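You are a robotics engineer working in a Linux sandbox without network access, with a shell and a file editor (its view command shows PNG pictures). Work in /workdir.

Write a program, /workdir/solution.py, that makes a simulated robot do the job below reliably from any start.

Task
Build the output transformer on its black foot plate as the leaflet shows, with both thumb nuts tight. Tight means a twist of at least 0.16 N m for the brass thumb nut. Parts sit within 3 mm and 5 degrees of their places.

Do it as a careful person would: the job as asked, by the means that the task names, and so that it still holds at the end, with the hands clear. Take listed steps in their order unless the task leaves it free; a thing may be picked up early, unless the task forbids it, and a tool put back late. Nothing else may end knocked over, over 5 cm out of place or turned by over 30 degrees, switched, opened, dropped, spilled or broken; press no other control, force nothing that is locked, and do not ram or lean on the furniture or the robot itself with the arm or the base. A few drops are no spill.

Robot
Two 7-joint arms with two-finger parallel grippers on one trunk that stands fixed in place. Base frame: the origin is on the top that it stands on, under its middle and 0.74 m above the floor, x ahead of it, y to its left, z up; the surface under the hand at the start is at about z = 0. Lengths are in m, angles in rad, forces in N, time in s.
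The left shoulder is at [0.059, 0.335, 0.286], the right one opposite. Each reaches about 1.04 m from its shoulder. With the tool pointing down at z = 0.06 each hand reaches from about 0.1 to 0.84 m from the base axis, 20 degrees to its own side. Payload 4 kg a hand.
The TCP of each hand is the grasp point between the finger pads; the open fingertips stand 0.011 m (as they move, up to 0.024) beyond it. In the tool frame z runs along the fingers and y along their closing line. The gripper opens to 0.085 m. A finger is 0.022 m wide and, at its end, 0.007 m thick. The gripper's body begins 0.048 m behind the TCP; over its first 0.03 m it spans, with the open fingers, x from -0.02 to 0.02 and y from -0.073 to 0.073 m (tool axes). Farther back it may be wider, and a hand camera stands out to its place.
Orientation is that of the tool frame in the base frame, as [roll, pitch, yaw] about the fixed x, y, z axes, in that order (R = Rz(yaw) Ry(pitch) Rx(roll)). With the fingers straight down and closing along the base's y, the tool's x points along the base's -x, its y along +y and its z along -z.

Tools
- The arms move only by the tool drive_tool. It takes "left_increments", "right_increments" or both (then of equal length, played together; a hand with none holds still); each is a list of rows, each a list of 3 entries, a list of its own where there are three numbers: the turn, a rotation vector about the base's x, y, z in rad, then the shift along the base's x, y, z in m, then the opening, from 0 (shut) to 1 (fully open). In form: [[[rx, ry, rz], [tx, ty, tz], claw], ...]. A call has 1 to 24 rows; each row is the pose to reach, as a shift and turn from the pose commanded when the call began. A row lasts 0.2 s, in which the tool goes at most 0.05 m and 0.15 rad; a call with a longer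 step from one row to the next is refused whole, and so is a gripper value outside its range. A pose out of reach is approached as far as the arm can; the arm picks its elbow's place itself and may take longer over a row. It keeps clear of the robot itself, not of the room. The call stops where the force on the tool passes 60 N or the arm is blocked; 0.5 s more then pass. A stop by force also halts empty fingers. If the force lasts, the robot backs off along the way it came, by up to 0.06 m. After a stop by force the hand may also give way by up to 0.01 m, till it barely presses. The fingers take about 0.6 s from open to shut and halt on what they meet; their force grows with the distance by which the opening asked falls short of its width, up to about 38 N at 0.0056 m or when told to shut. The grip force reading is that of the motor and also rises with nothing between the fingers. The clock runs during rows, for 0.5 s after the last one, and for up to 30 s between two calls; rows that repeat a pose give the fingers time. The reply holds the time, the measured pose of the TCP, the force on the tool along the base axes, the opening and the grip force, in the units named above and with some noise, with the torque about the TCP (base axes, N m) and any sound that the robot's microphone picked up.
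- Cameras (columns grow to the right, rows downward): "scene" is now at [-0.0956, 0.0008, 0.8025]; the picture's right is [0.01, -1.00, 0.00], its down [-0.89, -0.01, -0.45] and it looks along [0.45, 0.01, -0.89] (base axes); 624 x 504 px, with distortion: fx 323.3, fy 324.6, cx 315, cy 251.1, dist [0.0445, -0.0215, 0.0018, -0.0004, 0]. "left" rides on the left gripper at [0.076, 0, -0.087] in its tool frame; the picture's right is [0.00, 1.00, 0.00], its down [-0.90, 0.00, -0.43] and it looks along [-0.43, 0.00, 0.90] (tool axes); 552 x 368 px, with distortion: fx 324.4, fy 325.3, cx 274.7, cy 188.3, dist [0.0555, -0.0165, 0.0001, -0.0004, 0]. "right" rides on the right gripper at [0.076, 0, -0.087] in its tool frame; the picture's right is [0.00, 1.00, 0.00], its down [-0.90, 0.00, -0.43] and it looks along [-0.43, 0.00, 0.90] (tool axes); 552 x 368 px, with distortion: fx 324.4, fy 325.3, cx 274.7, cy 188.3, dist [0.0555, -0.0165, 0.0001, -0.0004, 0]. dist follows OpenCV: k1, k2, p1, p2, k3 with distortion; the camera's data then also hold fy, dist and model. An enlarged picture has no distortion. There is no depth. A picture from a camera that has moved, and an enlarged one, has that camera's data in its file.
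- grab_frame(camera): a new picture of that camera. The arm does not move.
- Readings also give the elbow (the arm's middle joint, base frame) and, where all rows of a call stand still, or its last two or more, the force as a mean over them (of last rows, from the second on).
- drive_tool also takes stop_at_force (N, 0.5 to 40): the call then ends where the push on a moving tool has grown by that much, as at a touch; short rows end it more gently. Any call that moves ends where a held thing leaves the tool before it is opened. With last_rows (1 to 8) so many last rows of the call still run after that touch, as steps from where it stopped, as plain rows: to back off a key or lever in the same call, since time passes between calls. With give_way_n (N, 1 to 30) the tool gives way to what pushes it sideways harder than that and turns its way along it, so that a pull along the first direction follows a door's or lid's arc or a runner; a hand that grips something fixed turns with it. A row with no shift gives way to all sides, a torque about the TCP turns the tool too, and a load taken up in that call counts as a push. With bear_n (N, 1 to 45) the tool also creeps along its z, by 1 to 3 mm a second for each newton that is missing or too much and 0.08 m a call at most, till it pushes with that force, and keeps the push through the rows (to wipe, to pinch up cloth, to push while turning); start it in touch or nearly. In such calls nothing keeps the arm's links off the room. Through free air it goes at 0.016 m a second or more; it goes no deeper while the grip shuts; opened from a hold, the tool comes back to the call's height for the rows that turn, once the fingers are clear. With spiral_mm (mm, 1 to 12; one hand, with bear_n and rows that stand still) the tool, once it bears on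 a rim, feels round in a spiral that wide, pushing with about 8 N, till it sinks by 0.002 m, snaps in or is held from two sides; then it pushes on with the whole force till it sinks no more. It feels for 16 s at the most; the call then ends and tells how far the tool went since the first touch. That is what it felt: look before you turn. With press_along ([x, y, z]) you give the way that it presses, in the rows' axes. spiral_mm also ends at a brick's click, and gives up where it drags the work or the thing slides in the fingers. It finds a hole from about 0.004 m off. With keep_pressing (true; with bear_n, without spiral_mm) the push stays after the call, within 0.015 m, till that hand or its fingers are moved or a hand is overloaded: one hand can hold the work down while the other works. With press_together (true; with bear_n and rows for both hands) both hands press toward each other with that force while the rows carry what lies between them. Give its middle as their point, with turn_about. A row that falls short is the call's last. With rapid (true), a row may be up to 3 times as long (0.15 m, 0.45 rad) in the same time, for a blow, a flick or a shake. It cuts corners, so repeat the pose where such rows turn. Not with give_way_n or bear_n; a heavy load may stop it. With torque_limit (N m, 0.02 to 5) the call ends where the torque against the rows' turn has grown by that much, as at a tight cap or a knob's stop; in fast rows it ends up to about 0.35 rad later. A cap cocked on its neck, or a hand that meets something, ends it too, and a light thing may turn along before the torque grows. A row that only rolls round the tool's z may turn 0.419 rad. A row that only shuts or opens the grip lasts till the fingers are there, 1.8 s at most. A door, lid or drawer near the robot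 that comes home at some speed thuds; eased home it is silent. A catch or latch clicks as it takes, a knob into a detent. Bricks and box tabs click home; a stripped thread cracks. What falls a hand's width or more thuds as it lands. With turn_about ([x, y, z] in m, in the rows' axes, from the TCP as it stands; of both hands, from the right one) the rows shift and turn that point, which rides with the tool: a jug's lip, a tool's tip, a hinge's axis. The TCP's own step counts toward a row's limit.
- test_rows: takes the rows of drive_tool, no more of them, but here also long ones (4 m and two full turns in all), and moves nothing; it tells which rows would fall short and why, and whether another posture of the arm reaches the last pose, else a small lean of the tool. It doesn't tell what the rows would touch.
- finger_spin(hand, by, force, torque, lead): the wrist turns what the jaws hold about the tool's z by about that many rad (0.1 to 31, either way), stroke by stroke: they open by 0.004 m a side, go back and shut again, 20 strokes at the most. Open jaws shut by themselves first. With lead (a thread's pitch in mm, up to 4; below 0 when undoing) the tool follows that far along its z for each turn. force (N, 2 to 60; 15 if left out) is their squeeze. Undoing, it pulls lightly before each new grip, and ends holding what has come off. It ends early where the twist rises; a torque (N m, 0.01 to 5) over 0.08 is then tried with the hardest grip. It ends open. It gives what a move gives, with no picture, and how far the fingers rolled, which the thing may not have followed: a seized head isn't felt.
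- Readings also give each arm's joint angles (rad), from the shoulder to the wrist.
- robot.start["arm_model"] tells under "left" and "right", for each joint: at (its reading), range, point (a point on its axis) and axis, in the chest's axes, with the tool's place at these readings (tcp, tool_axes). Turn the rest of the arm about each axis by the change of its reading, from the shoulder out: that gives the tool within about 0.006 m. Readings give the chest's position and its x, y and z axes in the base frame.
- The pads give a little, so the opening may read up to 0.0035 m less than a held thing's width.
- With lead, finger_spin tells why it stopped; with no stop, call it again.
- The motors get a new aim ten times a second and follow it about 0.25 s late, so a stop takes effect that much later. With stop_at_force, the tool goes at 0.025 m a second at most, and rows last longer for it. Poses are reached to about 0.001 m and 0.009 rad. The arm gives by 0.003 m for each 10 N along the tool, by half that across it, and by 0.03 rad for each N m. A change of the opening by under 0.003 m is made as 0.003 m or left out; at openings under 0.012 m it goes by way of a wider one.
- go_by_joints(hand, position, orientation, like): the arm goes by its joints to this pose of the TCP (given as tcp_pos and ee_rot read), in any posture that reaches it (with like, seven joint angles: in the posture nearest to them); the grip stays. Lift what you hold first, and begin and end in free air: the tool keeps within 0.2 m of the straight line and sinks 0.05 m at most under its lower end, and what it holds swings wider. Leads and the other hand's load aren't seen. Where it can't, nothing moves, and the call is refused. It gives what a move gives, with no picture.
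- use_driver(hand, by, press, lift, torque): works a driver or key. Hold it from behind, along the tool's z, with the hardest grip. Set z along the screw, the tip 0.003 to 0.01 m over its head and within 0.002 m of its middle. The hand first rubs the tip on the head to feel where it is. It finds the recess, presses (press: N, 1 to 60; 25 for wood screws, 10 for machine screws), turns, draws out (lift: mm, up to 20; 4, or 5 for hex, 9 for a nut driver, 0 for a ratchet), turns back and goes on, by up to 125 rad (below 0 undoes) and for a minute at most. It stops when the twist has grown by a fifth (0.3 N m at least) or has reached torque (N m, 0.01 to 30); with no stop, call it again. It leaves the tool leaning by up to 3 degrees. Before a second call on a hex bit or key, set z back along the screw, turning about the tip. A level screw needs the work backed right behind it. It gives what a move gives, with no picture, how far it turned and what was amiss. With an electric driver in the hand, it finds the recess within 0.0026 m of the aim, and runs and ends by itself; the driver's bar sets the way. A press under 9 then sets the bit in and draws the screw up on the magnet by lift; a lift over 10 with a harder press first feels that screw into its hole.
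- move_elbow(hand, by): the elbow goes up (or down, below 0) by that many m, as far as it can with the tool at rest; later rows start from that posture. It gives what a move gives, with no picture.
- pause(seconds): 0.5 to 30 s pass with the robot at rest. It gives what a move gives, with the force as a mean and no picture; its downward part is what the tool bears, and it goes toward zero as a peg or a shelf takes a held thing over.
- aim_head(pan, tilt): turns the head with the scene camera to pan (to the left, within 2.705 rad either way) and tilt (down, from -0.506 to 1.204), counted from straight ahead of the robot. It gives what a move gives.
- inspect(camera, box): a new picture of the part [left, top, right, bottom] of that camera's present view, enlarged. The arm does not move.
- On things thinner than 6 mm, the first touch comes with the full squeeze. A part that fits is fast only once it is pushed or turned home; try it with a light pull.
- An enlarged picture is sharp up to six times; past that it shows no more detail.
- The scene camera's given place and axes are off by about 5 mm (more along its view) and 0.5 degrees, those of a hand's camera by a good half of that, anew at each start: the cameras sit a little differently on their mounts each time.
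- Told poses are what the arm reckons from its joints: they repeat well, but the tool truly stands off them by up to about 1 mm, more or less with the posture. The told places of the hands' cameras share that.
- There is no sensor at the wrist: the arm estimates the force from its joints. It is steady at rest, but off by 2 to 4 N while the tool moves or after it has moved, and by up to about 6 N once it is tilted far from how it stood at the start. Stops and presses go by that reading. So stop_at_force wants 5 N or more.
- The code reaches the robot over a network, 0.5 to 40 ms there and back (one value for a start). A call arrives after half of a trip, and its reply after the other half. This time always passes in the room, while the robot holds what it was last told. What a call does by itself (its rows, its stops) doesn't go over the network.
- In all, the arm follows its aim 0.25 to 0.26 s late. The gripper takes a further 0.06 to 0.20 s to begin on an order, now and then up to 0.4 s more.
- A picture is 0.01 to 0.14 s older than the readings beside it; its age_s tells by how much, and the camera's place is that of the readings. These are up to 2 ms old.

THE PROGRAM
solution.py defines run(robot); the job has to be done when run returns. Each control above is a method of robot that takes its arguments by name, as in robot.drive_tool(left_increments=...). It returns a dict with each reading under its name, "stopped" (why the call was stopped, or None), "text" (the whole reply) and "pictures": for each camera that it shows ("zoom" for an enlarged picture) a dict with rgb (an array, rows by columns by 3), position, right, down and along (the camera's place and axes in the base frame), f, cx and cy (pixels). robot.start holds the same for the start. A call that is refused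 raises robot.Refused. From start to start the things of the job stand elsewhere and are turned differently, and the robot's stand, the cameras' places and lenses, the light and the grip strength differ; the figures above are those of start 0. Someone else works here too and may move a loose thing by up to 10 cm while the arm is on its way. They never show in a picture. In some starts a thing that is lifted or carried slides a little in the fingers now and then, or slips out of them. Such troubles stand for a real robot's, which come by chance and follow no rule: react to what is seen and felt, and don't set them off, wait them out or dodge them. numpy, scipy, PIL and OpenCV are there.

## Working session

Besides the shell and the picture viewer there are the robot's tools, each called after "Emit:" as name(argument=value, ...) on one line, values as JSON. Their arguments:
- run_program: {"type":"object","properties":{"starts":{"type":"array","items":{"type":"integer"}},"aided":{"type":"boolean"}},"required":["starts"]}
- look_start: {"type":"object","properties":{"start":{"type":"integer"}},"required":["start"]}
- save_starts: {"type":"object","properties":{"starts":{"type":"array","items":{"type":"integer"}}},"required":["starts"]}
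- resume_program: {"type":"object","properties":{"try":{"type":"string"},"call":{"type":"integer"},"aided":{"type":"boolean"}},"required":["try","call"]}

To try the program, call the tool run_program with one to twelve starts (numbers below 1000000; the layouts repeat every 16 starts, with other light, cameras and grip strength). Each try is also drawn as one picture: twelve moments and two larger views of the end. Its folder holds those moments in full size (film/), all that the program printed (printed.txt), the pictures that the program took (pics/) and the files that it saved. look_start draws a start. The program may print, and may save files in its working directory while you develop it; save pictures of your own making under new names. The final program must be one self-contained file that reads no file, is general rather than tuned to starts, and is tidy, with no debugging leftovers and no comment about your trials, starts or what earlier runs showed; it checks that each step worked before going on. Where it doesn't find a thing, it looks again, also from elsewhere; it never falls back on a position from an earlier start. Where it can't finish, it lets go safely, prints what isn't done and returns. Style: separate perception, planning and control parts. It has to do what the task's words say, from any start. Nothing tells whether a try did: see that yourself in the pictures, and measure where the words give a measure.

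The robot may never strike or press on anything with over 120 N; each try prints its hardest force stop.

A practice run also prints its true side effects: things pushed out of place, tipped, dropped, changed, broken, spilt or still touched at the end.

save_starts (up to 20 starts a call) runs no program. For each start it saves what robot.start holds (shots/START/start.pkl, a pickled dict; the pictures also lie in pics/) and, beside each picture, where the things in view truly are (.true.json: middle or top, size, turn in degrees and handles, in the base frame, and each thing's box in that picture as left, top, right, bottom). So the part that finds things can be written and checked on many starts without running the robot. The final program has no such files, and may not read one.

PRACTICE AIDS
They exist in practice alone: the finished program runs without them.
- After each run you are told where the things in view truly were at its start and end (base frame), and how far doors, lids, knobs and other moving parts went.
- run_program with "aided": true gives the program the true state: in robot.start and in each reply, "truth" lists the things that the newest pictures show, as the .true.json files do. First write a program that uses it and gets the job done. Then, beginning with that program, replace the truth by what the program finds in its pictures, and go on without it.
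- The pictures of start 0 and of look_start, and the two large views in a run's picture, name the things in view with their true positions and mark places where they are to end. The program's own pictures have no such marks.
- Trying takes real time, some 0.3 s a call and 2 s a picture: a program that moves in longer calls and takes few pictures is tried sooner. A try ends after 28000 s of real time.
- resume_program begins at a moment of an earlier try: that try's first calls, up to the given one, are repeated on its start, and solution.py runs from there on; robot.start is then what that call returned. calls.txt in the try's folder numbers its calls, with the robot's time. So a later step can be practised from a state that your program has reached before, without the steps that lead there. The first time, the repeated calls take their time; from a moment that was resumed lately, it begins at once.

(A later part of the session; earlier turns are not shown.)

```bash
cd /workdir && cat src/60_builder.py
```

```text
# ======================================================================================
# Control: handling one part
# ======================================================================================

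TOUCH = 7  # N
SHALLOW_BITE = 3.8 * MM  # with less than this, the fingertips are set down on the surface before they close
LONGEST_ROLL = 10 * MM   # drawn farther in one go, a round part runs out from under the fingertips


@contextlib.contextmanager
def shunning(part, grip):
    """After a setback the part is looked at anew, and another grip is preferred."""
    try:
        yield
    except Setback:
        part.doubtful = True
        part.failed_grips.append(grip)
        raise


class Handler:
    """Takes parts up, keeps track of how they sit in the hand, and puts them down."""

    def __init__(self, pilot, scout):
        self.pilot, self.scout, self.planner, self.world = pilot, scout, pilot.planner, pilot.world

    def take(self, part, seat):
        """Close in on a part, looking at it on the way, and lift it; returns the arm that holds it."""
        views, arm, misses = [], None, 0
        self.world.keep_from_leaflets(WIDE_BERTH)
        for _ in range(8):
            grip = None if part.doubtful else self.planner.choose_grip(part, seat, arm if views else None)
            if grip is None:
                if not self.scout.pin_down(part):
                    raise Setback(f"the {part.kind.name} isn't where it was seen")
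                grip, views = self.planner.choose_grip(part, seat), []
            if grip is None:
                self.world.keep_from_leaflets(NARROW_BERTH)
                grip = self.planner.choose_grip(part, seat)
            if grip is None:
                self.drag(part, seat)
                continue
            views, arm, planned = views if grip.arm is arm else [], grip.arm, part.T
            near = bool(views)
            with shunning(part, grip):
                self.get_ready(grip, near, misses)
                views = self.scout.sight(arm, part, views[:2], may_be_hidden=near)
                tool = part.T @ inverse(planned) @ grip.tool
                if (near and len(views) > 1 and norm(difference(part.T, planned) * [1, 1, 1, 0.04, 0.04, 0.04]) < 4 * MM
                        and self.planner.hand_clear(tool, grip.opening, part, extra=-0.5 * MM)
                        and self.planner.hand_clear(shifted(tool, EZ * 0.4 * MM), grip.width, part, extra=-0.5 * MM)):
                    self.grasp(arm, part, tool, grip)
                    return arm
            misses += not views
            if misses == 2:
                self.scout.forget(part)
                raise Setback(f"the {part.kind.name} isn't where it was seen")
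        part.doubtful = True
        raise Setback(f"the {part.kind.name} can't be pinned down")

    def drag(self, part, seat):
        """Press the shut fingers on a part that can't be gripped, and draw it to where it can."""
        drag = self.planner.choose_drag(part, seat)
        if drag is None:
            raise Setback(f"there is no way to grip the {part.kind.name}")
        arm, step = drag.arm, difference(drag.goal, part.T)
        if part.kind.rolls(part.T):
            step *= LONGEST_ROLL / max(LONGEST_ROLL, norm(np.cross(step[:3], part.T[:3, 2])))
        self.pilot.travel(arm, aloft(drag.tool, 0))
        arm.set_jaws(0)
        part.doubtful = True
        arm.move(shifted(drag.tool, EZ * 0.015), 0.08)
        if arm.glide(shifted(drag.tool, EZ * -0.012), 0.012, stop_at_force=TOUCH):
            arm.drive([np.r_[step[:2] * share, 0, 0, 0, 0] for share in np.linspace(0, 1, MOST_ROWS)],
                      bear_n=TOUCH + 3, press_along=[0, 0, -1])
            part.T = nudged(part.T, step)
        arm.glide(shifted(arm.tool, EZ * 0.02), 0.05)
        self.pilot.rise(arm)

    def get_ready(self, grip, near, misses):
        """Bring the hand to where it looks at a part: just behind the grip, or else higher up and to one side."""
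        arm, ready = grip.arm, backed_off(grip.tool, READY)
        if near:
            if not self.planner.hand_clear(ready, arm.opening):
                arm.set_jaws(grip.opening)
            self.pilot.approach(arm, ready)
        else:
            bearing = misses * self.planner.random.uniform(0.5, 1.5) * math.pi
            self.pilot.travel(arm, self.planner.aside(arm, aloft(ready, FULL_OPENING), bearing))
            arm.set_jaws(FULL_OPENING)

    def grasp(self, arm, part, tool, grip):
        kind, ready = part.kind, arm.tool
        arm.claw = grip.opening / FULL_OPENING
        arm.move(backed_off(tool, 0.03), 0.08)
        if arm.glide(tool, 0.025, stop_at_force=TOUCH + 2) and norm(difference(tool, arm.tool)[:3]) > 2 * MM:
            arm.glide(ready)
            raise Setback(f"the fingers met something over the {kind.name}")
        if not kind.turned and bite(part, tool, grip.width) < SHALLOW_BITE:
            arm.set_jaws(grip.width + 4 * MM)
            arm.glide(backed_off(tool, -5 * MM), 0.005, stop_at_force=TOUCH)
        arm.set_jaws(0)
        if not -4 * MM < arm.opening - grip.width < 2 * MM:
            arm.set_jaws(max(grip.opening, arm.opening + RELEASE))
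            arm.glide(ready)
            raise Setback(f"the jaws didn't close on the {kind.name}")
        self.world.loose.remove(part)
        part.T = inverse(arm.tool) @ part.T
        part.T[1, 3] = 0
        arm.load, arm.load_width, part.failed_grips = part, grip.width, []
        arm.move(shifted(arm.tool, EZ * 0.02), 0.05)
        self.pilot.rise(arm)
        self.check_load(arm)

    def check_load(self, arm):
        """Measure how the held part sits in the hand."""
        part = arm.load
        if arm.lost_load:
            raise Setback(f"the {part.kind.name} has slipped out")
        view = arm.look(apply(arm.tool @ part.T, part.shape.corners), 0.008, self.world.blockers())
        fit = find_in_hand(part.kind, part.T, [view.relative_to(arm.tool)])
        if fit.quality < 0.45:
            raise Setback(f"the {part.kind.name} isn't seen in the hand")
        part.T = part.kind.nearest(fit.T, part.T)

    def let_go(self, arm):
        part, arm.load = arm.load, None
        part.T = arm.tool @ part.T
        arm.set_jaws(arm.load_width + RELEASE)
        arm.move(shifted(arm.tool, EZ * 0.02), 0.05)
        self.pilot.rise(arm)

    def turn_over(self, giver):
        """Pass a plate that is held upside down to the other hand, which takes it from the opposite side."""
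        taker, part, width = self.planner.other(giver), giver.load, giver.load_width
        giving = self.planner.meeting(giver)
        if giving is None:
            raise Setback(f"there is no room to turn the {part.kind.name} over")
        self.pilot.travel(giver, backed_off(giving, APART))
        self.pilot.take_route(taker, backed_off(opposite_grip(giving @ part.T, giving, width), APART))
        taker.set_jaws(width + 2 * RELEASE)
        try:
            giver.move(giving)
            self.check_load(giver)
            taking = opposite_grip(giver.tool @ part.T, giver.tool, width)
            taker.move(backed_off(taking, 0.03), 0.08)
            taker.glide(taking, 0.025, stop_at_force=TOUCH + 2)
            taker.set_jaws(0)
            if not -4 * MM < taker.opening - width < 2 * MM:
                raise Setback(f"the {taker.side} hand hasn't got hold of the {part.kind.name}")
            part.T = inverse(taker.tool) @ giver.tool @ part.T
            giver.load, taker.load, taker.load_width = None, part, width
        finally:
            for arm in sorted((giver, taker), key=lambda arm: arm.load is part):
                if arm.load is None:
                    arm.set_jaws(FULL_OPENING)
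                arm.glide(backed_off(arm.tool, APART), 0.08)
        self.check_load(taker)

    def lay_down(self, arm, seat):
        """Put the held part on a free spot, as near to upright as the grip allows."""
        part = arm.load
        placing = self.planner.way_station(arm, seat)
        if placing is None:
            raise Setback(f"there is no place to lay the {part.kind.name} down")
        self.pilot.approach(arm, shifted(placing.T, EZ * 0.04) @ inverse(part.T))
        low = shifted(placing.T, EZ * (placing.drop - 0.5 * MM)) @ inverse(part.T)
        if not arm.glide(shifted(low, EZ * 0.008), 0.025, stop_at_force=TOUCH):
            arm.glide(low, 0.01, stop_at_force=TOUCH)
        self.world.loose.append(part)
        self.let_go(arm)
        part.T = placing.T


# ======================================================================================
# Control: building the transformer
# ======================================================================================

ROUNDS = 24       # the most for one step
HOVER = 2.5 * MM  # over the guide's top, where the aim is checked for the last time
STAGE = 2.5 * MM  # the way down between two checks of the aim

PIN_UNDER_NUT = 8 * MM  # from the tops of the terminal pins to that of a seated nut
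NUT_PLAY = 0.6 * MM  # left under each nut until both are down; one nut alone would tip the clamp
FIRST_TURNS = 3
STROKE = 2.7  # rad in one go; longer turns bring the wrist to its limit, and then the elbow swings far out
RUNNING_SQUEEZE, HARDEST_SQUEEZE = 20, 60
RUNNING_TORQUE = 0.25
TIGHT_TORQUE = 0.45  # N m as the arm estimates it, which may be up to 0.2 more than the true twist
LEAST_SLIP = 0.28    # N m: where the fingers slip on a nut at less, that proves nothing
LOST_LEAD = 0.8 * MM  # a nut that sinks this much less than the fingers' turns would make it has withstood them


class Fastening:
    """A thumb nut on its stud, and the hand that turns it. Its gap over the seat is felt with the shut fingers."""

    def __init__(self, pilot, arm, step, seat):
        self.pilot, self.arm, self.step, self.nut = pilot, arm, step, arm.load
        self.foot = pilot.world.foot
        self.seat_on_foot = inverse(self.foot.T) @ seat
        self.rotation = swing(arm.tool[:3, 2], -EZ) @ arm.tool[:3, :3]
        self.seated_top, self.gap, self.tight = None, None, False

    @property
    def seat(self):
        return self.foot.T @ self.seat_on_foot

    def over(self, point, height, opening):
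        """The tool's pose with the fingertips at that height over a point."""
        return pose([*point[:2], height + fingertip(opening)], self.rotation)

    def touch_down(self, point, start, lowest):
        """The height at which the shut fingers meet something over a point."""
        arm, above = self.arm, self.over(point, start, 0)
        self.pilot.approach(arm, above)
        if arm.claw:
            arm.set_jaws(0)
        arm.glide(self.over(point, lowest, 0), 0.006, stop_at_force=TOUCH)
        height = arm.tool[2, 3] - fingertip(0)
        arm.move(shifted(arm.tool, EZ * 0.008), 0.05)
        return height

    def measure(self):
        """Feel how far the nut stands over its seat; the pins of the terminal board give the measure."""
        top = self.seat[2, 3] + NUT.shape.high[2]
        felt = self.touch_down(self.seat[:3, 3], top + 0.006 + (0.008 if self.gap is None else self.gap), top - 0.004)
        if self.seated_top is None:
            pin = apply(self.foot.T, EX * math.copysign(PINS_X[1] * MM, self.step.seat[0, 3]))
            self.seated_top = self.touch_down(pin, felt + 0.008, top - PIN_UNDER_NUT - 0.005) + PIN_UNDER_NUT
        self.gap = felt - self.seated_top
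        self.nut.T = shifted(self.seat, EZ * self.gap)

    def spin(self, turns, squeeze, torque):
        """Turn the nut that is between the fingers; returns why that stopped early, if it did, and the turns made."""
        arm, strokes, rolled = self.arm, math.ceil(2 * math.pi * turns / STROKE), 0.0
        arm.load, arm.claw = None, (NUT.size[1] + 2 * RELEASE) / FULL_OPENING
        for stroke in range(strokes):
            if stroke:
                arm.move(pose(arm.tool[:3, 3], self.rotation))
            reply = self.pilot.link.call("finger_spin", hand=arm.side, by=2 * math.pi * turns / strokes, force=squeeze,
                                         torque=torque, lead=PITCH / MM)
            rolled += reply["fingers rolled"]
            if reply["stopped"]:
                break
        self.follow_drift()
        arm.move(shifted(arm.tool, EZ * 0.018), 0.05)
        self.measure()
        return reply["stopped"] or "", rolled / (2 * math.pi)

    def follow_drift(self):
        """The fingers centre on the nut, so they show whether the work has slid on the bench."""
        drift = (self.arm.tool - self.seat)[:3, 3] * [1, 1, 0]
        if norm(drift) > 2.5 * MM:
            for thing in self.pilot.world.built:
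                thing.T = shifted(thing.T, drift)

    def turn(self, turns, squeeze, torque):
        """Put the fingers round the nut and turn it."""
        arm, width = self.arm, NUT.size[1]
        tool = self.over(self.seat[:3, 3], self.seated_top + self.gap - NUT.shape.high[2] - SPIN_DEPTHS[0], width)
        self.pilot.approach(arm, shifted(tool, EZ * 0.014))
        arm.set_jaws(width + 2 * RELEASE)
        if arm.glide(tool, 0.02, stop_at_force=TOUCH + 2):
            raise Setback("the fingers met something over the thumb nut")
        return self.spin(turns, squeeze, torque)

    def tighten(self):
        """Turn the nut till it withstands the torque or the hardest grip; returns how far it still sank."""
        before = self.gap
        stopped, turns = self.turn(2, HARDEST_SQUEEZE, TIGHT_TORQUE)
        slip = re.search(r"about ([\d.]+) N m", stopped)
        self.tight = ("torque asked" in stopped or (slip is not None and float(slip[1]) > LEAST_SLIP)
                      or turns * PITCH - (before - self.gap) > LOST_LEAD)
        return before - self.gap


class Builder:
    """Goes through the steps of the leaflet, going on from what is seen and felt after each setback."""

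    def __init__(self, pilot, scout):
        self.pilot, self.scout, self.planner, self.world = pilot, scout, pilot.planner, pilot.world
        self.handler = Handler(pilot, scout)
        self.done, self.fastenings = set(), []
        self.tries, self.finished = 0, False

    def holder(self):
        return next((arm for arm in self.pilot.arms if arm.load), None)

    def build(self):
        rounds = collections.Counter()
        while not self.finished:
            step = next((step for step in STEPS if step not in self.done), None)
            rounds[step] += 1
            if rounds[step] > ROUNDS:
                raise Setback("too many attempts have failed")
            try:
                self.advance(step) if step else self.fasten()
            except Setback as setback:
                print(f"Setback: {setback}")
                self.recover()

    def recover(self):
        """Draw the hands up, and give a part up as lost if it is no longer between the fingers."""
        for arm in self.pilot.arms:
            if arm.lost_load:
                arm.load = None
                self.world.lost_at.append(arm.tool[:3, 3])
            if not arm.parked:
                arm.glide(aloft(arm.tool, arm.opening, arm.load), 0.05)

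    def advance(self, step):
        """Take a step's part, unless it is held already, and build it in or lay it down for a better grip."""
        arm = self.holder()
        reference, seat = self.reference(step)
        seat = reference.T @ seat
        if arm is None:
            part = self.scout.find(step.kind, seat[:3, 3])
            if step.kind is not NUT and step.admits(seat, part.T):
                self.world.loose.remove(part)
                return self.count_as_built(step, part)
            self.tries = 0
            arm = self.handler.take(part, seat)
        if step.kind.marks and arm.load.T[2, 2] > 0:
            return self.handler.turn_over(arm)
        self.tries += 1
        if self.tries > 3 or not self.build_in(arm, step, feel=self.tries > 1):
            self.handler.lay_down(arm, seat)

    def count_as_built(self, step, part):
        part.margin = 0.0
        self.world.built.append(part)
        self.done.add(step)

    def reference(self, step):
        """The thing by which a step's part is aimed, and the part's seat relative to it."""
        if step.kind in (WASHER, RED_COIL, YELLOW_COIL):
            return self.world.built[1], inverse(STEPS[0].seat) @ step.seat
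        return self.world.foot, step.seat

    def build_in(self, arm, step, feel):
        """Aim the held part at its place, put it there and check it; False if the grip doesn't allow that."""
        part = arm.load
        reference, seat = self.reference(step)
        joints = arm.chain.rolled(arm.joints, -STROKE / 2) if part.kind is NUT else arm.joints
        placing = next(self.planner.placings(arm, joints, part, part.T, arm.load_width, [reference.T @ seat], part.kind.lean), None)
        if placing is None or not self.can_spin(part):
            return False
        seat = inverse(reference.T) @ placing.T
        high = aloft(placing.T @ inverse(part.T), arm.opening, part)
        views = self.pilot.look_from_both_sides(arm, high, step.landmarks, 0.012, reference)
        fit = find_known(reference.shape, reference.T, views)
        if fit.quality < 0.4:
            raise Setback(f"the place for the {part.kind.name} isn't seen")
        seat = fit.T @ seat
        self.aim(arm, shifted(seat, EZ * (step.travel + HOVER)))
        if not self.can_spin(part):
            return False
        if step.kind is NUT:
            self.start_nut(arm, step, seat)
        else:
            self.slide_home(arm, step, shifted(seat, EZ * (placing.drop or -1.0 * MM)), feel)
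            self.handler.let_go(arm)
            self.check_seat(arm, step, part, seat)
        self.count_as_built(step, part)
        return True

    @staticmethod
    def can_spin(part):
        """A held nut has to lie on the tool's axis, about which it will be turned, and near the fingertips."""
        return part.kind is not NUT or (abs(part.T[0, 3]) < 1.5 * MM and part.T[2, 2] < -math.cos(0.07)
                                        and fingertip(NUT.size[1]) - part.T[2, 3] < SPIN_DEPTHS[0] + 2.5 * MM)

    def aim(self, arm, entry):
        """Bring the held part to a pose in stages, measuring each time how it sits in the hand."""
        part, holds = arm.load, []
        self.handler.check_load(arm)
        arm.move(aloft(entry @ inverse(part.T), arm.opening, part))
        arm.move(shifted(entry, EZ * 3 * STAGE) @ inverse(part.T))
        for k, gain in ((2, 1.0), (1, 0.8), (0, 0.6)):
            self.handler.check_load(arm)
            holds = [T for T in holds if norm(difference(T, part.T)[:3]) < 0.7 * MM] + [part.T]
            part.T = nudged(part.T, np.mean([difference(T, part.T) for T in holds], axis=0))
            gain = gain if len(holds) > 1 else 1.0
            step_down = difference(shifted(entry, EZ * k * STAGE) @ inverse(part.T), arm.tool)
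            if arm.drive([step_down * [gain, gain, 1, gain, gain, gain]]):
                raise Setback(f"the {part.kind.name} was stopped over its place")

    def slide_home(self, arm, step, home, feel):
        """Lower the aimed part, slowly on to its guide; feel round for the way in if asked to."""
        part = arm.load
        home = home @ inverse(part.T)
        entered = shifted(home, EZ * max(0.0, arm.tool[2, 3] - home[2, 3] - HOVER - 0.006))
        arm.glide(entered, 0.008, stop_at_force=TOUCH)
        if feel and step.travel and arm.tool[2, 3] > entered[2, 3] + 2 * MM and not arm.lost_load:
            arm.drive([np.zeros(6)] * 2, bear_n=TOUCH, spiral_mm=2, press_along=[0, 0, -1])
            if norm(arm.tool[:2, 3] - home[:2, 3]) > 3 * MM:
                raise Setback(f"the {part.kind.name} has slid off its guide")
            home[:2, 3] = arm.tool[:2, 3]
        if home[2, 3] + 0.5 * MM < arm.tool[2, 3] < entered[2, 3] + 2 * MM:
            arm.glide(home, 0.02, stop_at_force=TOUCH + 5 * feel)
        if arm.lost_load or arm.tool[2, 3] > home[2, 3] + 3.6 * MM:
            raise Setback(f"the {part.kind.name} doesn't go home")

    def check_seat(self, arm, step, part, seat):
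        """See that a part lies where it should; if it is seen elsewhere, it counts as loose again."""
        arm.set_jaws(FULL_OPENING)
        part.T = seat
        views = self.pilot.look_from_both_sides(arm, arm.tool, step.landmarks, 0.012, part)
        fit = find_known(part.shape, seat, views)
        if merit(part.kind, fit, views[0]) < SURE or not step.travel:
            other = find_near_seat(part.kind, seat, views)
            fit = other if other is not None and other.quality > fit.quality + 0.08 else fit
        if fit.quality < 0.3:
            self.world.lost_at.append(seat[:3, 3])
            raise Setback(f"the {part.kind.name} isn't seen in its place")
        if not step.admits(seat, fit.T):
            part.T = fit.T
            self.world.loose.append(part)
            raise Setback(f"the {part.kind.name} doesn't sit right")
        if step.kind is CORE:
            part.T = fit.T

    def start_nut(self, arm, step, seat):
        """Set the aimed nut on its stud and give it its first turns."""
        arm.glide(shifted(seat, EZ * 0.003) @ inverse(arm.load.T), 0.005, stop_at_force=5)
        if arm.lost_load:
            raise Setback("the thumb nut has slipped out")
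        fastening = Fastening(self.pilot, arm, step, seat)
        fastening.spin(FIRST_TURNS, RUNNING_SQUEEZE, RUNNING_TORQUE)
        if fastening.gap < -2.5 * MM:
            raise Setback("the thumb nut hasn't stayed on its stud")
        self.fastenings.append(fastening)

    def check_nut(self, fastening):
        if fastening.gap < -2.5 * MM:
            self.fastenings.remove(fastening)
            self.world.built.remove(fastening.nut)
            self.done.remove(fastening.step)
            raise Setback("a thumb nut has come off its stud")

    def fasten(self):
        """Run both nuts down, then tighten them by turns until neither gives any more."""
        for fastening in self.fastenings[::-1]:
            for _ in range(5):
                if fastening.gap < NUT_PLAY + 0.6 * MM:
                    break
                fastening.turn(min(FIRST_TURNS, (fastening.gap - NUT_PLAY) / PITCH), RUNNING_SQUEEZE, RUNNING_TORQUE)
                self.check_nut(fastening)
            else:
                raise Setback("a thumb nut doesn't run down")
        for fastening in itertools.islice(itertools.cycle(self.fastenings), 8):
            both_were_tight = all(each.tight for each in self.fastenings)
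            if fastening.tighten() < PITCH / 2 and fastening.tight and both_were_tight:
                break
        else:
            raise Setback("the thumb nuts don't get tight")
        if any(abs(fastening.gap) > 2.5 * MM for fastening in self.fastenings):
            raise Setback("a thumb nut is tight but not down")
        self.finished = True

    def stand_down(self):
        """Put down whatever is still held and draw both arms back."""
        self.recover()
        arm = self.holder()
        if arm is not None:
            self.handler.lay_down(arm, self.world.foot.T)
        self.pilot.park_both()

    def undone(self):
        names = [step.kind.name for step in STEPS if step not in self.done]
        return (f"not built in: {', '.join(names)}; " if names else "") + "the thumb nuts aren't known to be tight"


def run(robot):
    pilot = Pilot(robot)
    scout = Scout(pilot)
    builder = Builder(pilot, scout)
    try:
        pilot.unfold()
        scout.find_bench()
        scout.find_all()
        builder.build()
        print("The transformer is built and both thumb nuts are tight.")
    except Exception as trouble:
        print(f"Not finished ({trouble}): {builder.undone()}.")
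    try:
        builder.stand_down()
    except Exception as trouble:
        print(f"The hands couldn't be drawn clear ({trouble}).")
```

```bash
cd /workdir && cat src/35_world.py && cat dev/rp.py && cat dev/res.py && cat dev/hook.py && ls runs/044_start54 | head -30 && tail -40 runs/044_start54/log.txt
```

```text
# ======================================================================================
# Perception: where the parts are
# ======================================================================================

LOOSE = spread(0.01, 0.006, 0.15, 0.2)
KNOWN = spread(2 * MM, 1.5 * MM, 0.003, 0.01)
HELD = np.array([2.5 * MM, 1.2 * MM, 2.5 * MM, 0.015, 0.1, 0.015])
CERTAIN, SURE, LIKELY, POSSIBLE = 0.97, 0.88, 0.72, 0.55  # grades of merit
WIDE_BERTH, NARROW_BERTH = 15 * MM, 4 * MM  # left round a leaflet as a rule, and to get at a part beside it


class Thing:
    """Something with a place, and the room to be left round it."""

    def __init__(self, shape, T, margin=0.0):
        self.shape, self.T, self.margin = shape, T, margin


class Part(Thing):
    def __init__(self, kind, T, doubtful=False):
        super().__init__(kind.shape, T, 1.5 * MM)
        self.kind, self.doubtful, self.failed_grips = kind, doubtful, []


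class World:
    """What has been seen of the bench. The foot plate comes first among the things that are built."""

    def __init__(self, shoulders):
        self.table, self.mast = Thing(TABLE, pose()), Thing(MAST, pose(), 0.015)
        self.bases = [Thing(ARM_BASE, pose(shoulder * [1, 1, 0]), 0.015) for shoulder in shoulders]
        self.board = self.foot = self.clutter = None
        self.surfaces, self.furniture = [self.table], [self.mast]
        self.leaflets, self.stands, self.loose, self.built = [], [], [], []
        self.lost_at = []  # where parts have gone missing since the last search

    def furnish(self, board, leaflets):
        self.board, self.clutter = Thing(BOARD, board), Thing(BEYOND_MAT, board)
        self.surfaces = [self.table, self.board]
        self.stands = [Thing(shape, board @ T) for _, shape, T in STANDS]
        self.leaflets = [Thing(LEAFLET, T, WIDE_BERTH) for T in leaflets]
        self.furniture = [self.mast, self.clutter, Thing(WALL, board, 0.02), *self.leaflets]

    def keep_from_leaflets(self, berth):
        for leaflet in self.leaflets:
            leaflet.margin = berth

    def things(self, besides=None):
        everything = self.surfaces + self.furniture + self.bases + self.stands + self.built + self.loose
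        return [thing for thing in everything if thing is not besides]

    def blockers(self, besides=None):
        """The shapes that can hide something from a camera."""
        movable = [(thing.shape, thing.T) for thing in self.built + self.loose + self.leaflets if thing is not besides]
        return movable + [(BOARD_BULK, self.board.T), (MAST_FOOT, self.mast.T)] + [(ARM_FOOT, base.T) for base in self.bases]

    def missing(self):
        """How many parts of each kind are neither built in nor known to lie anywhere."""
        known = collections.Counter(part.kind for part in self.built[1:] + self.loose)
        return collections.Counter(step.kind for step in STEPS) - known

    def beyond_board(self, points):
        """How far points lie beyond the board's rim; negative on the board."""
        return BOARD.solids[0].side_distance(apply(inverse(self.board.T), points))

    def outward(self, point):
        """The way off the board across the rim that is nearest to a point."""
        local = apply(inverse(self.board.T), point)
        axis = int((np.abs(local[:2]) - BOARD.high[:2]).argmax())
        return self.board.T[:3, axis] * math.copysign(1, local[axis])

    def ground(self, point):
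        """The height of the board or the table under a point."""
        return BOARD_TOP * MM if self.beyond_board(point) < 0 else 0.0

    def sunk(self, points):
        """How deep the deepest of the points lies in the table or the board; negative if all are above them."""
        return float(((self.beyond_board(points) < -1 * MM) * BOARD_TOP * MM - points[:, 2]).max())

    def gap(self, kind, points):
        """How far the points of a part are from the nearest thing of another kind that could bear them."""
        bearers = self.surfaces + self.stands + self.built + [part for part in self.loose if part.kind is not kind]
        return min(thing.shape.distance(apply(inverse(thing.T), points)).min() for thing in bearers)

    def floor(self, point):
        """The height of the uppermost fixed surface under a point."""
        tops = [thing.T[2, 3] + solid.centre[2] + solid.half[2] * thing.T[2, 2] for thing in self.stands + self.built
                for solid in thing.shape.solids if solid.side_distance(apply(inverse(thing.T), point)) < 0]
        return max(tops, default=self.ground(point))

    def rest(self, kind, R, point):
        """The pose of a part that lies over a point. On a stand, the clamp's lips hang down beside it."""
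        floor = self.floor(point)
        if kind is CLAMP and R[2, 2] > 0.9 and floor > self.ground(point):
            return pose([*point[:2], floor + CLAMP.shape.high[2]], R)
        return lying(kind, R, point, floor)


@functools.cache
def attitudes(kind, thoroughness):
    """Orientations to look for: 0 upright, 1 every way in which the part can lie level, 2 any way at all."""
    rests = [rest for rest, _ in kind.rests[:None if thoroughness else 1]]
    step = np.clip(4.5 * MM / kind.shape.reach, 0.06, 0.3) * (1.5 if thoroughness == 2 else 1)
    if thoroughness == 2:
        ups = unit(grid(*[[-1, -0.4, 0, 0.4, 1]] * 3))
        rests = [swing(up + 1e-6 * EX, EZ) for up in ups if norm(up) > 0.5 and (up[2] > 0 or len(kind.rests) > 1)]
    found = []
    for rest in rests:
        alike = np.array([rest @ S[:3, :3] for S in kind.symmetries])
        if all((alike[:, 2] @ other[2]).max() < 0.95 for other, _ in found):
            period = 2 * math.pi / (np.abs(alike[:, 2] - rest[2]).max(axis=1) < 0.01).sum()
            found.append((rest, np.arange(0, period, step) if period > 1 else [0.0]))
    return [rot(EZ * spin) @ rest for rest, spins in found for spin in spins]


def lying(kind, R, point, floor):
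    return pose([*point[:2], floor + kind.height(R)], R)


def level_poses(kind, point, world):
    return [world.rest(kind, R, point) for R in attitudes(kind, 1)]


def slanting_poses(kind, point, world):
    """Ways in which a part with its middle over that point can lie with one side up on the board's rim."""
    beyond, outward = world.beyond_board(point), world.outward(point)
    poses = []
    for R in attitudes(kind, 1):
        reach = float((kind.shape.skin @ R.T @ outward).max())
        if -0.012 < beyond < reach + 0.012:
            for run in (1.8 * reach, 1.1 * reach):
                slope = math.asin(min(BOARD_TOP * MM / run, 0.8))
                poses.append(lying(kind, rot(np.cross(EZ, outward) * slope) @ R, point, 0))
    return poses


def share_shown(shape, T, view):
    """The share of a shape's edges that are within the picture and not behind anything known."""
    return len(outline(view, shape, T)[0]) / max(1, len(outline(view, shape, T, use_blockers=False)[0]))


def share_marked(shape, T, points, view):
    """The share of some points of a shape at which the picture shows an edge though the shape has none."""
    pixels, scale = view.project(points), view.scale(T[:3, 3])
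    edges, k = outline(view, shape, T, use_blockers=False)[1], max(1, round(0.6 * MM * scale))
    plain = np.linalg.norm(pixels[:, None] - edges, axis=2).min(axis=1, initial=np.inf) > max(2 * MM * scale, 3)
    x, y = np.round(pixels[plain & view.frames(pixels, k + 1)]).astype(int).T
    image = view.smoothed(max(0.8, 0.3 * MM * scale))
    slope = np.hypot((image[y, x + k] - image[y, x - k]).mean(axis=1), (image[y + k, x] - image[y - k, x]).mean(axis=1))
    return (slope > 20).sum() / max(len(slope), 30)


def merit(kind, fit, view):
    """About 1 for a right fit; less where few edges bear it out, little of the part shows or its faces look wrong."""
    points = apply(fit.T, kind.shape.inside)
    shown = points[~view.blocked(points)]
    colours = view.colours(shown)
    colours = colours[~glaring(colours)]
    off_colour = np.median(stray(colours, kind.colour)) - 1 if len(colours) > 0.1 * len(points) else 0.0
    if kind is NUT:
        face = apply(fit.T, NUT_FACE[~NUT.shape.hides(NUT_FACE, apply(inverse(fit.T), view.eye))])
        marked = min(0.3, 2 * share_marked(NUT.shape, fit.T, face[~view.blocked(face)], view))
    else:
        marked = 0.0 if kind.turned or kind.marks else share_marked(kind.shape, fit.T, shown[:200], view) - 0.12
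    support = fit.quality / kind.clarity * min(1.0, share_shown(kind.shape, fit.T, view) / 0.6)
    return support - 0.5 * max(0.0, off_colour) - max(0.0, marked)


def faced(kind, fit, believed, view):
    """The fit of a plate with its lips or pins on the side that the picture shows; in doubt, as was believed."""
    if kind.marks:
        away, toward = sorted((fit.T, fit.T @ pose(rotation=INVERTED)),
                              key=lambda T: apply(inverse(T), view.eye)[2] * kind.marks.high[2])
        shown = refine(kind.marks, toward, [view], KNOWN, 1.5 * MM).quality
        fit.T = toward if shown > (0.3 if toward[:3, 2] @ believed[:3, 2] > 0 else 0.6) else away
    return fit


def settled(kind, fit, views, world):
    """The fit again with the part resting on the bench, and level if the pictures allow that."""
    view, up, R = views[0], fit.T[2, :3], kind.squared(fit.T[:3, :3])
    sunk = world.sunk(apply(fit.T, kind.shape.skin))
    options = [(fit.T[:3, :3], fit.T[2, 3] + sunk, 0.15)] if sunk > 1 * MM or len(views) == 1 else []
    if angle_between(R[2], up) < 0.05 + 1.5 * MM / kind.shape.reach + 0.3 * (len(views) == 1):
        options = [(R, world.rest(kind, R, fit.T[:3, 3])[2, 3], 0.003), (R, fit.T[2, 3], 0.003)][:1 + (sunk < 0)] + options
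    for R, height, tip in options:
        if abs(height - fit.T[2, 3]) < 0.03 * view.depth(fit.T[:3, 3]):
            start = pose(view.on_plane(view.project(fit.T[:3, 3]), height), R)
            again = refine(kind.shape, start, views, spread(5 * MM, 0.6 * MM, tip, 0.1), 1.5 * MM)
            if again.quality > fit.quality - (0.12 if sunk > 2 * MM else 0.05):
                again.T[2, 3] = height if tip < 0.01 else again.T[2, 3]
                return again
    return fit


def follow(kind, T, views, world, reach=0.015, thoroughness=2):
    """Find a part near a pose; the newest picture comes first. None if it isn't there."""
    point, cell = T[:3, 3], np.clip(kind.shape.reach / 25, 0.7 * MM, 1.5 * MM)
    stages = [lambda: [nudged(T, np.r_[0, 0, 0, EZ * a]) for a in (0, -0.1, 0.1)],
              lambda: level_poses(kind, point, world),
              lambda: slanting_poses(kind, point, world),
              lambda: [pose(point, R) for R in attitudes(kind, 2)]]

    def worth(fit):
        skin = apply(fit.T, kind.shape.skin)
        amiss = max(world.sunk(skin), world.gap(kind, skin) - 0.01) / views[0].depth(point)
        return merit(kind, fit, views[0]) - 8 * max(0.0, amiss - 0.02)

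    best, to_beat = None, POSSIBLE
    for stage in stages[:4 if kind.turned else (1, 3, 4)[thoroughness]]:
        fits = candidates(kind.shape, stage(), views, LOOSE, reach, cell, 7, colour=kind.colour)
        fit = max((faced(kind, fit, T, views[0]) for fit in fits), key=worth, default=None)
        if fit is not None and worth(fit) > to_beat:
            best, to_beat = fit, worth(fit) + 0.03
        if to_beat > CERTAIN and not kind.turned:
            break
    if best is not None:
        best = settled(kind, best, views, world)
        best.T, best.merit = kind.nearest(best.T, T), worth(best)
    return best


def find_in_hand(kind, expected, views):
    """Find a held part in pictures reckoned in the tool's frame. It may have slid or swung between the pads."""
    expected = pose(expected[:3, 3], kind.squared(expected[:3, :3], EY))
    best = refine(kind.shape, expected, views, HELD, 2.0 * MM)
    shifts = np.vstack([grid((-2.5, 0, 2.5), [0], (-2.5, 0, 2.5)), grid([0], (-1.2, 1.2), [0])]) * MM
    others = [refine(kind.shape, shifted(expected, shift), views, HELD, 1.2 * MM) for shift in shifts]
    if max(fit.quality for fit in [best, *others]) < 0.78:
        pivot = pose(EZ * (fingertip(kind.size[1]) - 4 * MM))
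        guesses = [shifted(pivot @ turn(EY * a) @ inverse(pivot) @ expected, EZ * z * MM)
                   for a in np.radians(np.arange(-48, 49, 4)) for z in (-3, 0, 3, 6, 10)]
        others += candidates(kind.shape, guesses, views, HELD, 0.012, keep=6)
    return max([best, *others], key=lambda fit: fit.quality + 0.06 * (fit is best) - 10 * norm(difference(fit.T, expected)[:3]))


def find_near_seat(kind, seat, views):
    """Find a part that may have stuck on the way to its seat, or lies askew; None if it isn't there."""
    tips = [np.zeros(3)] + [a * seat[:3, axis] for axis in (0, 1) for a in (-0.4, -0.2, 0.2, 0.4)]
    guesses = [nudged(seat, np.r_[EZ * z * MM, tip + EZ * spin]) for z in range(0, 41, 4) for tip in tips
               for spin in ((0,) if kind.turned else (-0.12, 0, 0.12))]
    fit = locate(kind.shape, guesses, views, LOOSE, 0.02, keep=8, colour=kind.colour)
    return fit if fit is not None and merit(kind, fit, views[0]) > LIKELY else None


def find_known(shape, T, views):
    """Find something that is within a millimetre or two of a pose. Little of it may show, so steps are short."""
    shifts = np.vstack([np.zeros(3), *(side * np.diag([1.2, 1.2, 2.0]) * MM for side in SIDES)])
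    fits = [refine(shape, shifted(T, shift), views, KNOWN, 1.0 * MM) for shift in shifts]
    fits.append(refine(shape, T, views, KNOWN, 2.5 * MM))
    return max(fits, key=lambda fit: fit.quality - 30 * norm(fit.T[:3, 3] - T[:3, 3]))
# helpers to load states / recorded fit arguments of a run offline
exec(open('/workdir/dev/common.py').read())
import pickle,os
_CONST = {n: v for n, v in list(globals().items()) if isinstance(v, (Kind, Shape))}
class _U(pickle.Unpickler):
    run=None
    def persistent_load(self, k):
        if k[0]=='png': return cv2.imdecode(np.frombuffer(k[1],np.uint8),-1)
        if k[0]=='cache': return {}
        if k[0]=='ones': return np.ones(k[1],np.float32)
        return STEPS[k[1]] if k[0] == 'step' else None if k[0] == 'robot' else globals()[k[1]].shape if k[0] == 's' else globals()[k[1]]
def state(run,name):
    f=glob.glob(f'/workdir/runs/{run}*/{name}*.pkl')[0]; u=_U(open(f,'rb')); u.run=run; return u.load()
def args(run,n): return state(run,'args/%03d'%n)
def cpic(run,call):
    d=glob.glob(f'/workdir/runs/{run}*')[0]
    calls=[int(l.split()[0]) for l in open(d+'/calls.txt') if l[0].isdigit() and ('inspect' in l or 'grab' in l)]
    ns=sorted(int(os.path.basename(f).split('_')[0]) for f in glob.glob(d+'/pics/*.png')); ns=[n for n in ns if n]
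    return pic(run,ns[calls.index(call)])
def names(w):
    n={id(w.table):'table',id(w.board):'board',id(w.mast):'mast',id(w.clutter):'clutter',id(w.foot):'foot'}
    return lambda t: n.get(id(t)) or (t.kind.name if hasattr(t,'kind') else 'base' if t in w.bases else 'leaflet' if t in w.leaflets else 'stand' if t in w.stands else 'wall')
def hits(pl,tool,opening,part):
    nm=names(pl.world)
    return sorted({nm(t)+':'+l for t in pl.world.things(part) for l,s,r in (('f',fingers(opening),FINGER_ROOM),('p',PALM,PALM_ROOM)) if collide(s,tool,t.shape,t.T,r+t.margin)})
def why(b,part,goals,lean):
    pl=b.planner; kind=part.kind; c=collections.Counter()
    for cost,R,width in sorted(pl.orientations(part,goals,lean),key=lambda i:i[0]):
        out=[]
        for arm in pl.arms:
            mid=pose(part.T[:3,3]-R[:,2]*(fingertip(width)-kind.depths[0]),R); ready=backed_off(mid,READY)
            if pl.posture(arm,aloft(ready,FULL_OPENING),ready,mid) is None: out.append('reach' if arm.chain.solve(mid) is None else 'links'); continue
            g=list(itertools.islice(pl.grips(arm,part,R,width),1))
            if g: out.append('GRIP place=%s'%(any(pl.placings(arm,g[0][1],part,inverse(g[0][0].tool)@part.T,width,goals,lean,6))))
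            else: out.append(hits(pl,shifted(mid,R[:,2]*(kind.depths[-1]-kind.depths[0])),width+5*MM,part)+['rdy']+hits(pl,ready,width,part))
        print('%.2f w%.0f z'%(cost,width*1e3),R[:,2],'x',R[:,0],out)
def refit_leaflets(b):
    w=b.world; eye=np.array([-0.09,0,0.8])
    for l in w.leaflets:
        if l.T[2,3]>0.011: l.T=pose(eye+(l.T[:3,3]-eye)*(0.8-0.0055)/(0.8-l.T[2,3]),l.T[:3,:3])
RESUME=['/workdir/runs/042_start44/state_10_701.pkl','/workdir/runs/042_start54/state_7_404.pkl']
_load_state=load_state
def load_state(robot,path):
    b=_load_state(robot,path); eye=np.array([-0.09,0,0.8])
    for l in b.world.leaflets:
        if l.T[2,3]>0.011: l.T=pose(eye+(l.T[:3,3]-eye)*(0.8-0.0055)/(0.8-l.T[2,3]),l.T[:3,:3]); l.margin=WIDE_BERTH
    return b


# ---- development hooks (not part of the final program)
import pickle, time, traceback, os
np.set_printoptions(precision=2, suppress=True, linewidth=200)
DEV = dict(n=0, fits=[], t0=time.time(), link=None, truth={})
def _draw(view, shape, T, text):
    w = 480; s = w / view.rgb.shape[1]
    im = cv2.resize(np.clip(view.rgb, 0, 255).astype(np.uint8), None, fx=s, fy=s, interpolation=cv2.INTER_AREA)
    if T is not None:
        for u in outline(view, shape, T)[1]:
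            cv2.circle(im, tuple(np.round(((u + .5) * s - .5) * 16).astype(int).tolist()), 10, (255, 0, 255), -1, cv2.LINE_AA, 4)
    cv2.putText(im, text, (2, 12), 0, .42, (0, 0, 0), 3); cv2.putText(im, text, (2, 12), 0, .42, (255, 255, 255), 1)
    os.makedirs('fits', exist_ok=True); cv2.imwrite('fits/%03d.jpg' % DEV['n'], im[..., ::-1]); DEV['n'] += 1
import builtins
def say(*a):
    with open('log.txt', 'a') as f: builtins.print('%6.1f' % DEV['link'].readings['t'], *a, file=f)
def print(*a, **k):
    say(*a)
    if not str(a[0]).startswith(' '): builtins.print(*[str(x)[:110] for x in a])
_depth = [0]
def _wrap_fit(name, get):
    f = globals()[name]
    def g(*a, **k):
        _depth[0] += 1; t = time.time()
        try: r = f(*a, **k)
        finally: _depth[0] -= 1
        if not _depth[0]:
            shape, T0, views = get(a)
            n0 = DEV['n']; os.makedirs('args', exist_ok=True)
            with open('args/%03d.pkl' % n0, 'wb') as fh: _P(fh).dump((name, a, k, r))
            for v in views[:4]: _draw(v, shape, T0 if r is None else r.T, '%d %s q%.2f' % (DEV['n'], name, -1 if r is None else r.quality))
            if r is None: say('  ', name, '#%d' % n0, None)
            else: say('  ', name, '#%d' % n0, 'q%.2f' % r.quality + ('' if r.merit is None else ' m%.2f' % r.merit), 'at', r.T[:3, 3] * 1e3, 'moved', difference(r.T, T0) * 1e3, '%.1fs' % (time.time() - t))
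        return r
    globals()[name] = g
_wrap_fit('refine', lambda a: (a[0], a[1], a[2]))
_wrap_fit('locate', lambda a: (a[0], a[1][len(a[1]) // 2], a[2]))
_wrap_fit('follow', lambda a: (a[0].shape, a[1], a[2][:1]))
_wrap_fit('find_known', lambda a: (a[0], a[1], a[2]))
_wrap_fit('find_near_seat', lambda a: (a[0].shape, a[1], a[2]))
_wrap_fit('find_on_stack', lambda a: (a[0].shape, a[2].foot.T, a[1]))
_pick = pick_out
def pick_out(sights, world, *a):
    _depth[0] += 1; t = time.time(); before = list(world.loose)
    try: _pick(sights, world, *a)
    finally: _depth[0] -= 1
    say('   pick_out', a[:2], len(sights), '%.1fs' % (time.time() - t), [(p.kind.name, (p.T[:3, 3] * 1e3).round().tolist(), round(math.degrees(math.acos(min(1, p.T[2, 2]))))) for p in world.loose if p not in before], 'missing', [k.name for k in world.missing()])
_forget = forget_moved
def forget_moved(views, world):
    _depth[0] += 1; before = list(world.loose)
    try: _forget(views, world)
    finally: _depth[0] -= 1
    say('   forgot', [(p.kind.name, (p.T[:3, 3] * 1e3).round().tolist()) for p in before if p not in world.loose])
_wrap_fit('find_in_hand', lambda a: (a[0].shape, a[1], a[2]))
_call = Link.call
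def _logged(self, name, **k):
    DEV['link'] = self; DEV['calls'] = DEV.get('calls', 0) + 1
    q0 = self.readings.get(str(k.get('hand')) + '_joint angles')
    try: r = _call(self, name, **k)
    except Setback:
        say('   REFUSED', name, q0, {a: np.array(b) for a, b in k.items()}); DEV['calls'] -= 1; raise
    if name == 'finger_spin': say('   SPIN', k['hand'][0], 'q3,7', np.array(q0)[[2, 6]], '->', np.array(r[k['hand'] + '_joint angles'])[[2, 6]], 'elbow', np.array(r[k['hand'] + '_elbow']), 'strokes', r['strokes'], r['fingers rolled'], np.array(r[k['hand'] + '_tcp_pos']) * 1e3, r['stopped'] or '')
    for t in r.get('truth', []): DEV['truth'][(t['name'], tuple(t['centre']))] = t
    if name in ('drive_tool', 'go_by_joints', 'finger_spin'):
        h = k.get('hand') or ('left' if 'left_increments' in k else 'right')
        opts = {a: b for a, b in k.items() if a in ('stop_at_force', 'bear_n', 'spiral_mm')}
        if name != 'finger_spin' and r['stopped'] or opts or VERBOSE or (name == 'drive_tool' and abs(r[h + '_joint angles'][2]) > .7):
            say('     [%d]' % DEV['calls'], name, h[0], opts or '', np.array(r[h + '_tcp_pos']) * 1e3, 'F', r[h + '_ft_force'], 'w', r[h + '_grip_width'], np.array(r[h + '_joint angles']) if VERBOSE or abs(r[h + '_joint angles'][2]) > .25 else 'q3 %.2f' % r[h + '_joint angles'][2], r['stopped'] or '')
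    return r
Link.call = _logged
_plan = Planner.plan
def _plan_logged(self, arms, part, goals, lean, shunned):
    t = time.time(); g = _plan(self, arms, part, goals, lean, shunned)
    say('   plan', part.kind.name, len(goals), None if g is None else (g.arm.side, 'cost %.2f' % g.cost, 'tilt %.0f' % math.degrees(tilt_of(g.tool)), 'yaw %.0f' % math.degrees(heading(g.tool)), 'open %.0f' % (g.opening * 1e3), (inverse(g.tool) @ part.T)[:3, 3] * 1e3), '%.1fs' % (time.time() - t))
    return g
Planner.plan = _plan_logged
_init = Setback.__init__
def _setback(self, *a):
    _init(self, *a); say('!! SETBACK', *a)
Setback.__init__ = _setback
VERBOSE = False
_CONST = {n: v for n, v in list(globals().items()) if isinstance(v, (Kind, Shape))}
View.__copy__ = lambda self: (lambda v: (v.__dict__.update(self.__dict__), v)[1])(View.__new__(View))
class _P(pickle.Pickler):
    def persistent_id(self, o):
        if isinstance(o, Step): return ('step', STEPS.index(o))
        if isinstance(o, (Kind, Shape)):
            for n, v in _CONST.items():
                if v is o: return ('c', n)
                if isinstance(v, Kind) and v.shape is o: return ('s', n)
        if o is DEV['link'].robot: return ('robot', '')
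        if isinstance(o, np.ndarray) and o.dtype == np.uint8 and o.ndim == 3 and o.shape[2] == 3 and o.shape[0] > 300: return ('png', cv2.imencode('.png', o)[1].tobytes())
        if isinstance(o, np.ndarray) and o.dtype == np.uint8 and o.ndim == 2 and o.shape[0] > 300: return ('png', cv2.imencode('.png', o.astype(np.uint8))[1].tobytes())
        if isinstance(o, type) and globals().get(o.__name__) is o and o.__module__ == Kind.__module__: return ('t', o.__name__)
class _U(pickle.Unpickler):
    def persistent_load(self, k):
        if k[0] == 'png': return cv2.imdecode(np.frombuffer(k[1], np.uint8), -1)
        return STEPS[k[1]] if k[0] == 'step' else DEV['robot'] if k[0] == 'robot' else globals()[k[1]].shape if k[0] == 's' else globals()[k[1]]
def save_state(b, tag):
    with open('state_%s_%d.pkl' % (tag, DEV['calls']), 'wb') as f: _P(f).dump(b)
def load_state(robot, path):
    DEV['robot'] = robot; b = _U(open(path, 'rb')).load(); b.world.__dict__.setdefault('lost_at', []); DEV['link'] = b.pilot.link; b.pilot.link.readings = robot.start; DEV['calls'] = int(path[:-4].split('_')[-1])
    return b

def _staged(name):
    f = getattr(Builder, name)
    def g(self, *a):
        tag = STEPS.index(a[0]) if a else 14
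        say('STEP', tag, a[0].kind.name if a else name, DEV['calls']); save_state(self, tag)
        return f(self, *a)
    setattr(Builder, name, g)
_staged('advance'); _staged('fasten')
_run = run
RESUME = None
def run(robot):
    try:
        if RESUME and robot.start['t'] > 0:
            DEV['robot'] = robot
            b = load_state(robot, min(RESUME, key=lambda p: abs(_U(open(p, 'rb')).load().pilot.link.readings['t'] - robot.start['t'])))
            try: b.build()
            except Setback as e: print('gave up', e)
            b.stand_down()
        else: _run(robot)
    except Exception:
        say(traceback.format_exc()); print(traceback.format_exc().splitlines()[-1])
    import resource; print('real %.0f s, %d MB' % (time.time() - DEV['t0'], resource.getrusage(0).ru_maxrss / 1024))
_build = Builder.build
def _build_logged(self):
    try: _build(self)
    except Setback: raise
    except Exception: say(traceback.format_exc()); raise
Builder.build = _build_logged
def _after(cls, name, tell):
    f = getattr(cls, name)
    def g(self, *a):
        r = f(self, *a); say('  ', name, *tell(self, r, *a)); return r
    setattr(cls, name, g)
_after(Fastening, 'measure', lambda s, r: ['gap %.2f' % (s.gap * 1e3)])
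_after(Fastening, 'spin', lambda s, r, turns, *a: ['%.1f' % turns, a, r])
_after(Fastening, 'tighten', lambda s, r: ['sank %.2f' % (r * 1e3), s.tight])
_after(Builder, 'aim', lambda s, r, arm, entry: [difference(entry, arm.tool @ arm.load.T) * 1e3])
args
calls.txt
film
film.png
fits
log.txt
pics
printed.txt
solution.py
state_7_404.pkl
state_7_422.pkl
state_7_423.pkl
state_7_424.pkl
state_7_425.pkl
state_7_426.pkl
state_7_427.pkl
state_7_428.pkl
state_7_429.pkl
state_7_430.pkl
state_7_431.pkl
state_7_432.pkl
state_7_433.pkl
state_7_434.pkl
state_7_435.pkl
state_7_436.pkl
state_7_437.pkl
state_7_438.pkl
state_7_439.pkl
state_7_440.pkl
state_7_441.pkl
 647.9 Setback: there is no way to grip the core bar
 650.4 STEP 7 core bar 442
 650.4    plan core bar 1 None 0.1s
 650.4    plan core bar 40 None 0.1s
 650.4    plan core bar 40 None 0.1s
 650.4    plan core bar 1 None 0.0s
 650.4    plan core bar 40 None 0.1s
 650.4    plan core bar 40 None 0.1s
 650.4    plan core bar 1 None 0.0s
 650.4    plan core bar 40 None 0.1s
 650.4    plan core bar 40 None 0.1s
 650.4 !! SETBACK there is no way to grip the core bar
 650.4 Setback: there is no way to grip the core bar
 652.9 STEP 7 core bar 443
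 652.9    plan core bar 1 None 0.0s
 652.9    plan core bar 40 None 0.1s
 652.9    plan core bar 40 None 0.1s
 652.9    plan core bar 1 None 0.0s
 652.9    plan core bar 40 None 0.1s
 652.9    plan core bar 40 None 0.1s
 652.9    plan core bar 1 None 0.1s
 652.9    plan core bar 40 None 0.1s
 652.9    plan core bar 40 None 0.1s
 652.9 !! SETBACK there is no way to grip the core bar
 652.9 Setback: there is no way to grip the core bar
 655.4 STEP 7 core bar 444
 655.4    plan core bar 1 None 0.0s
 655.4    plan core bar 40 None 0.1s
 655.4    plan core bar 40 None 0.1s
 655.4    plan core bar 1 None 0.0s
 655.4    plan core bar 40 None 0.1s
 655.4    plan core bar 40 None 0.1s
 655.4    plan core bar 1 None 0.0s
 655.4    plan core bar 40 None 0.1s
 655.4    plan core bar 40 None 0.1s
 655.4 !! SETBACK there is no way to grip the core bar
 655.4 Setback: there is no way to grip the core bar
 657.8 !! SETBACK too many attempts have failed
 657.8 gave up too many attempts have failed
 660.8 real 260 s, 251 MB
```

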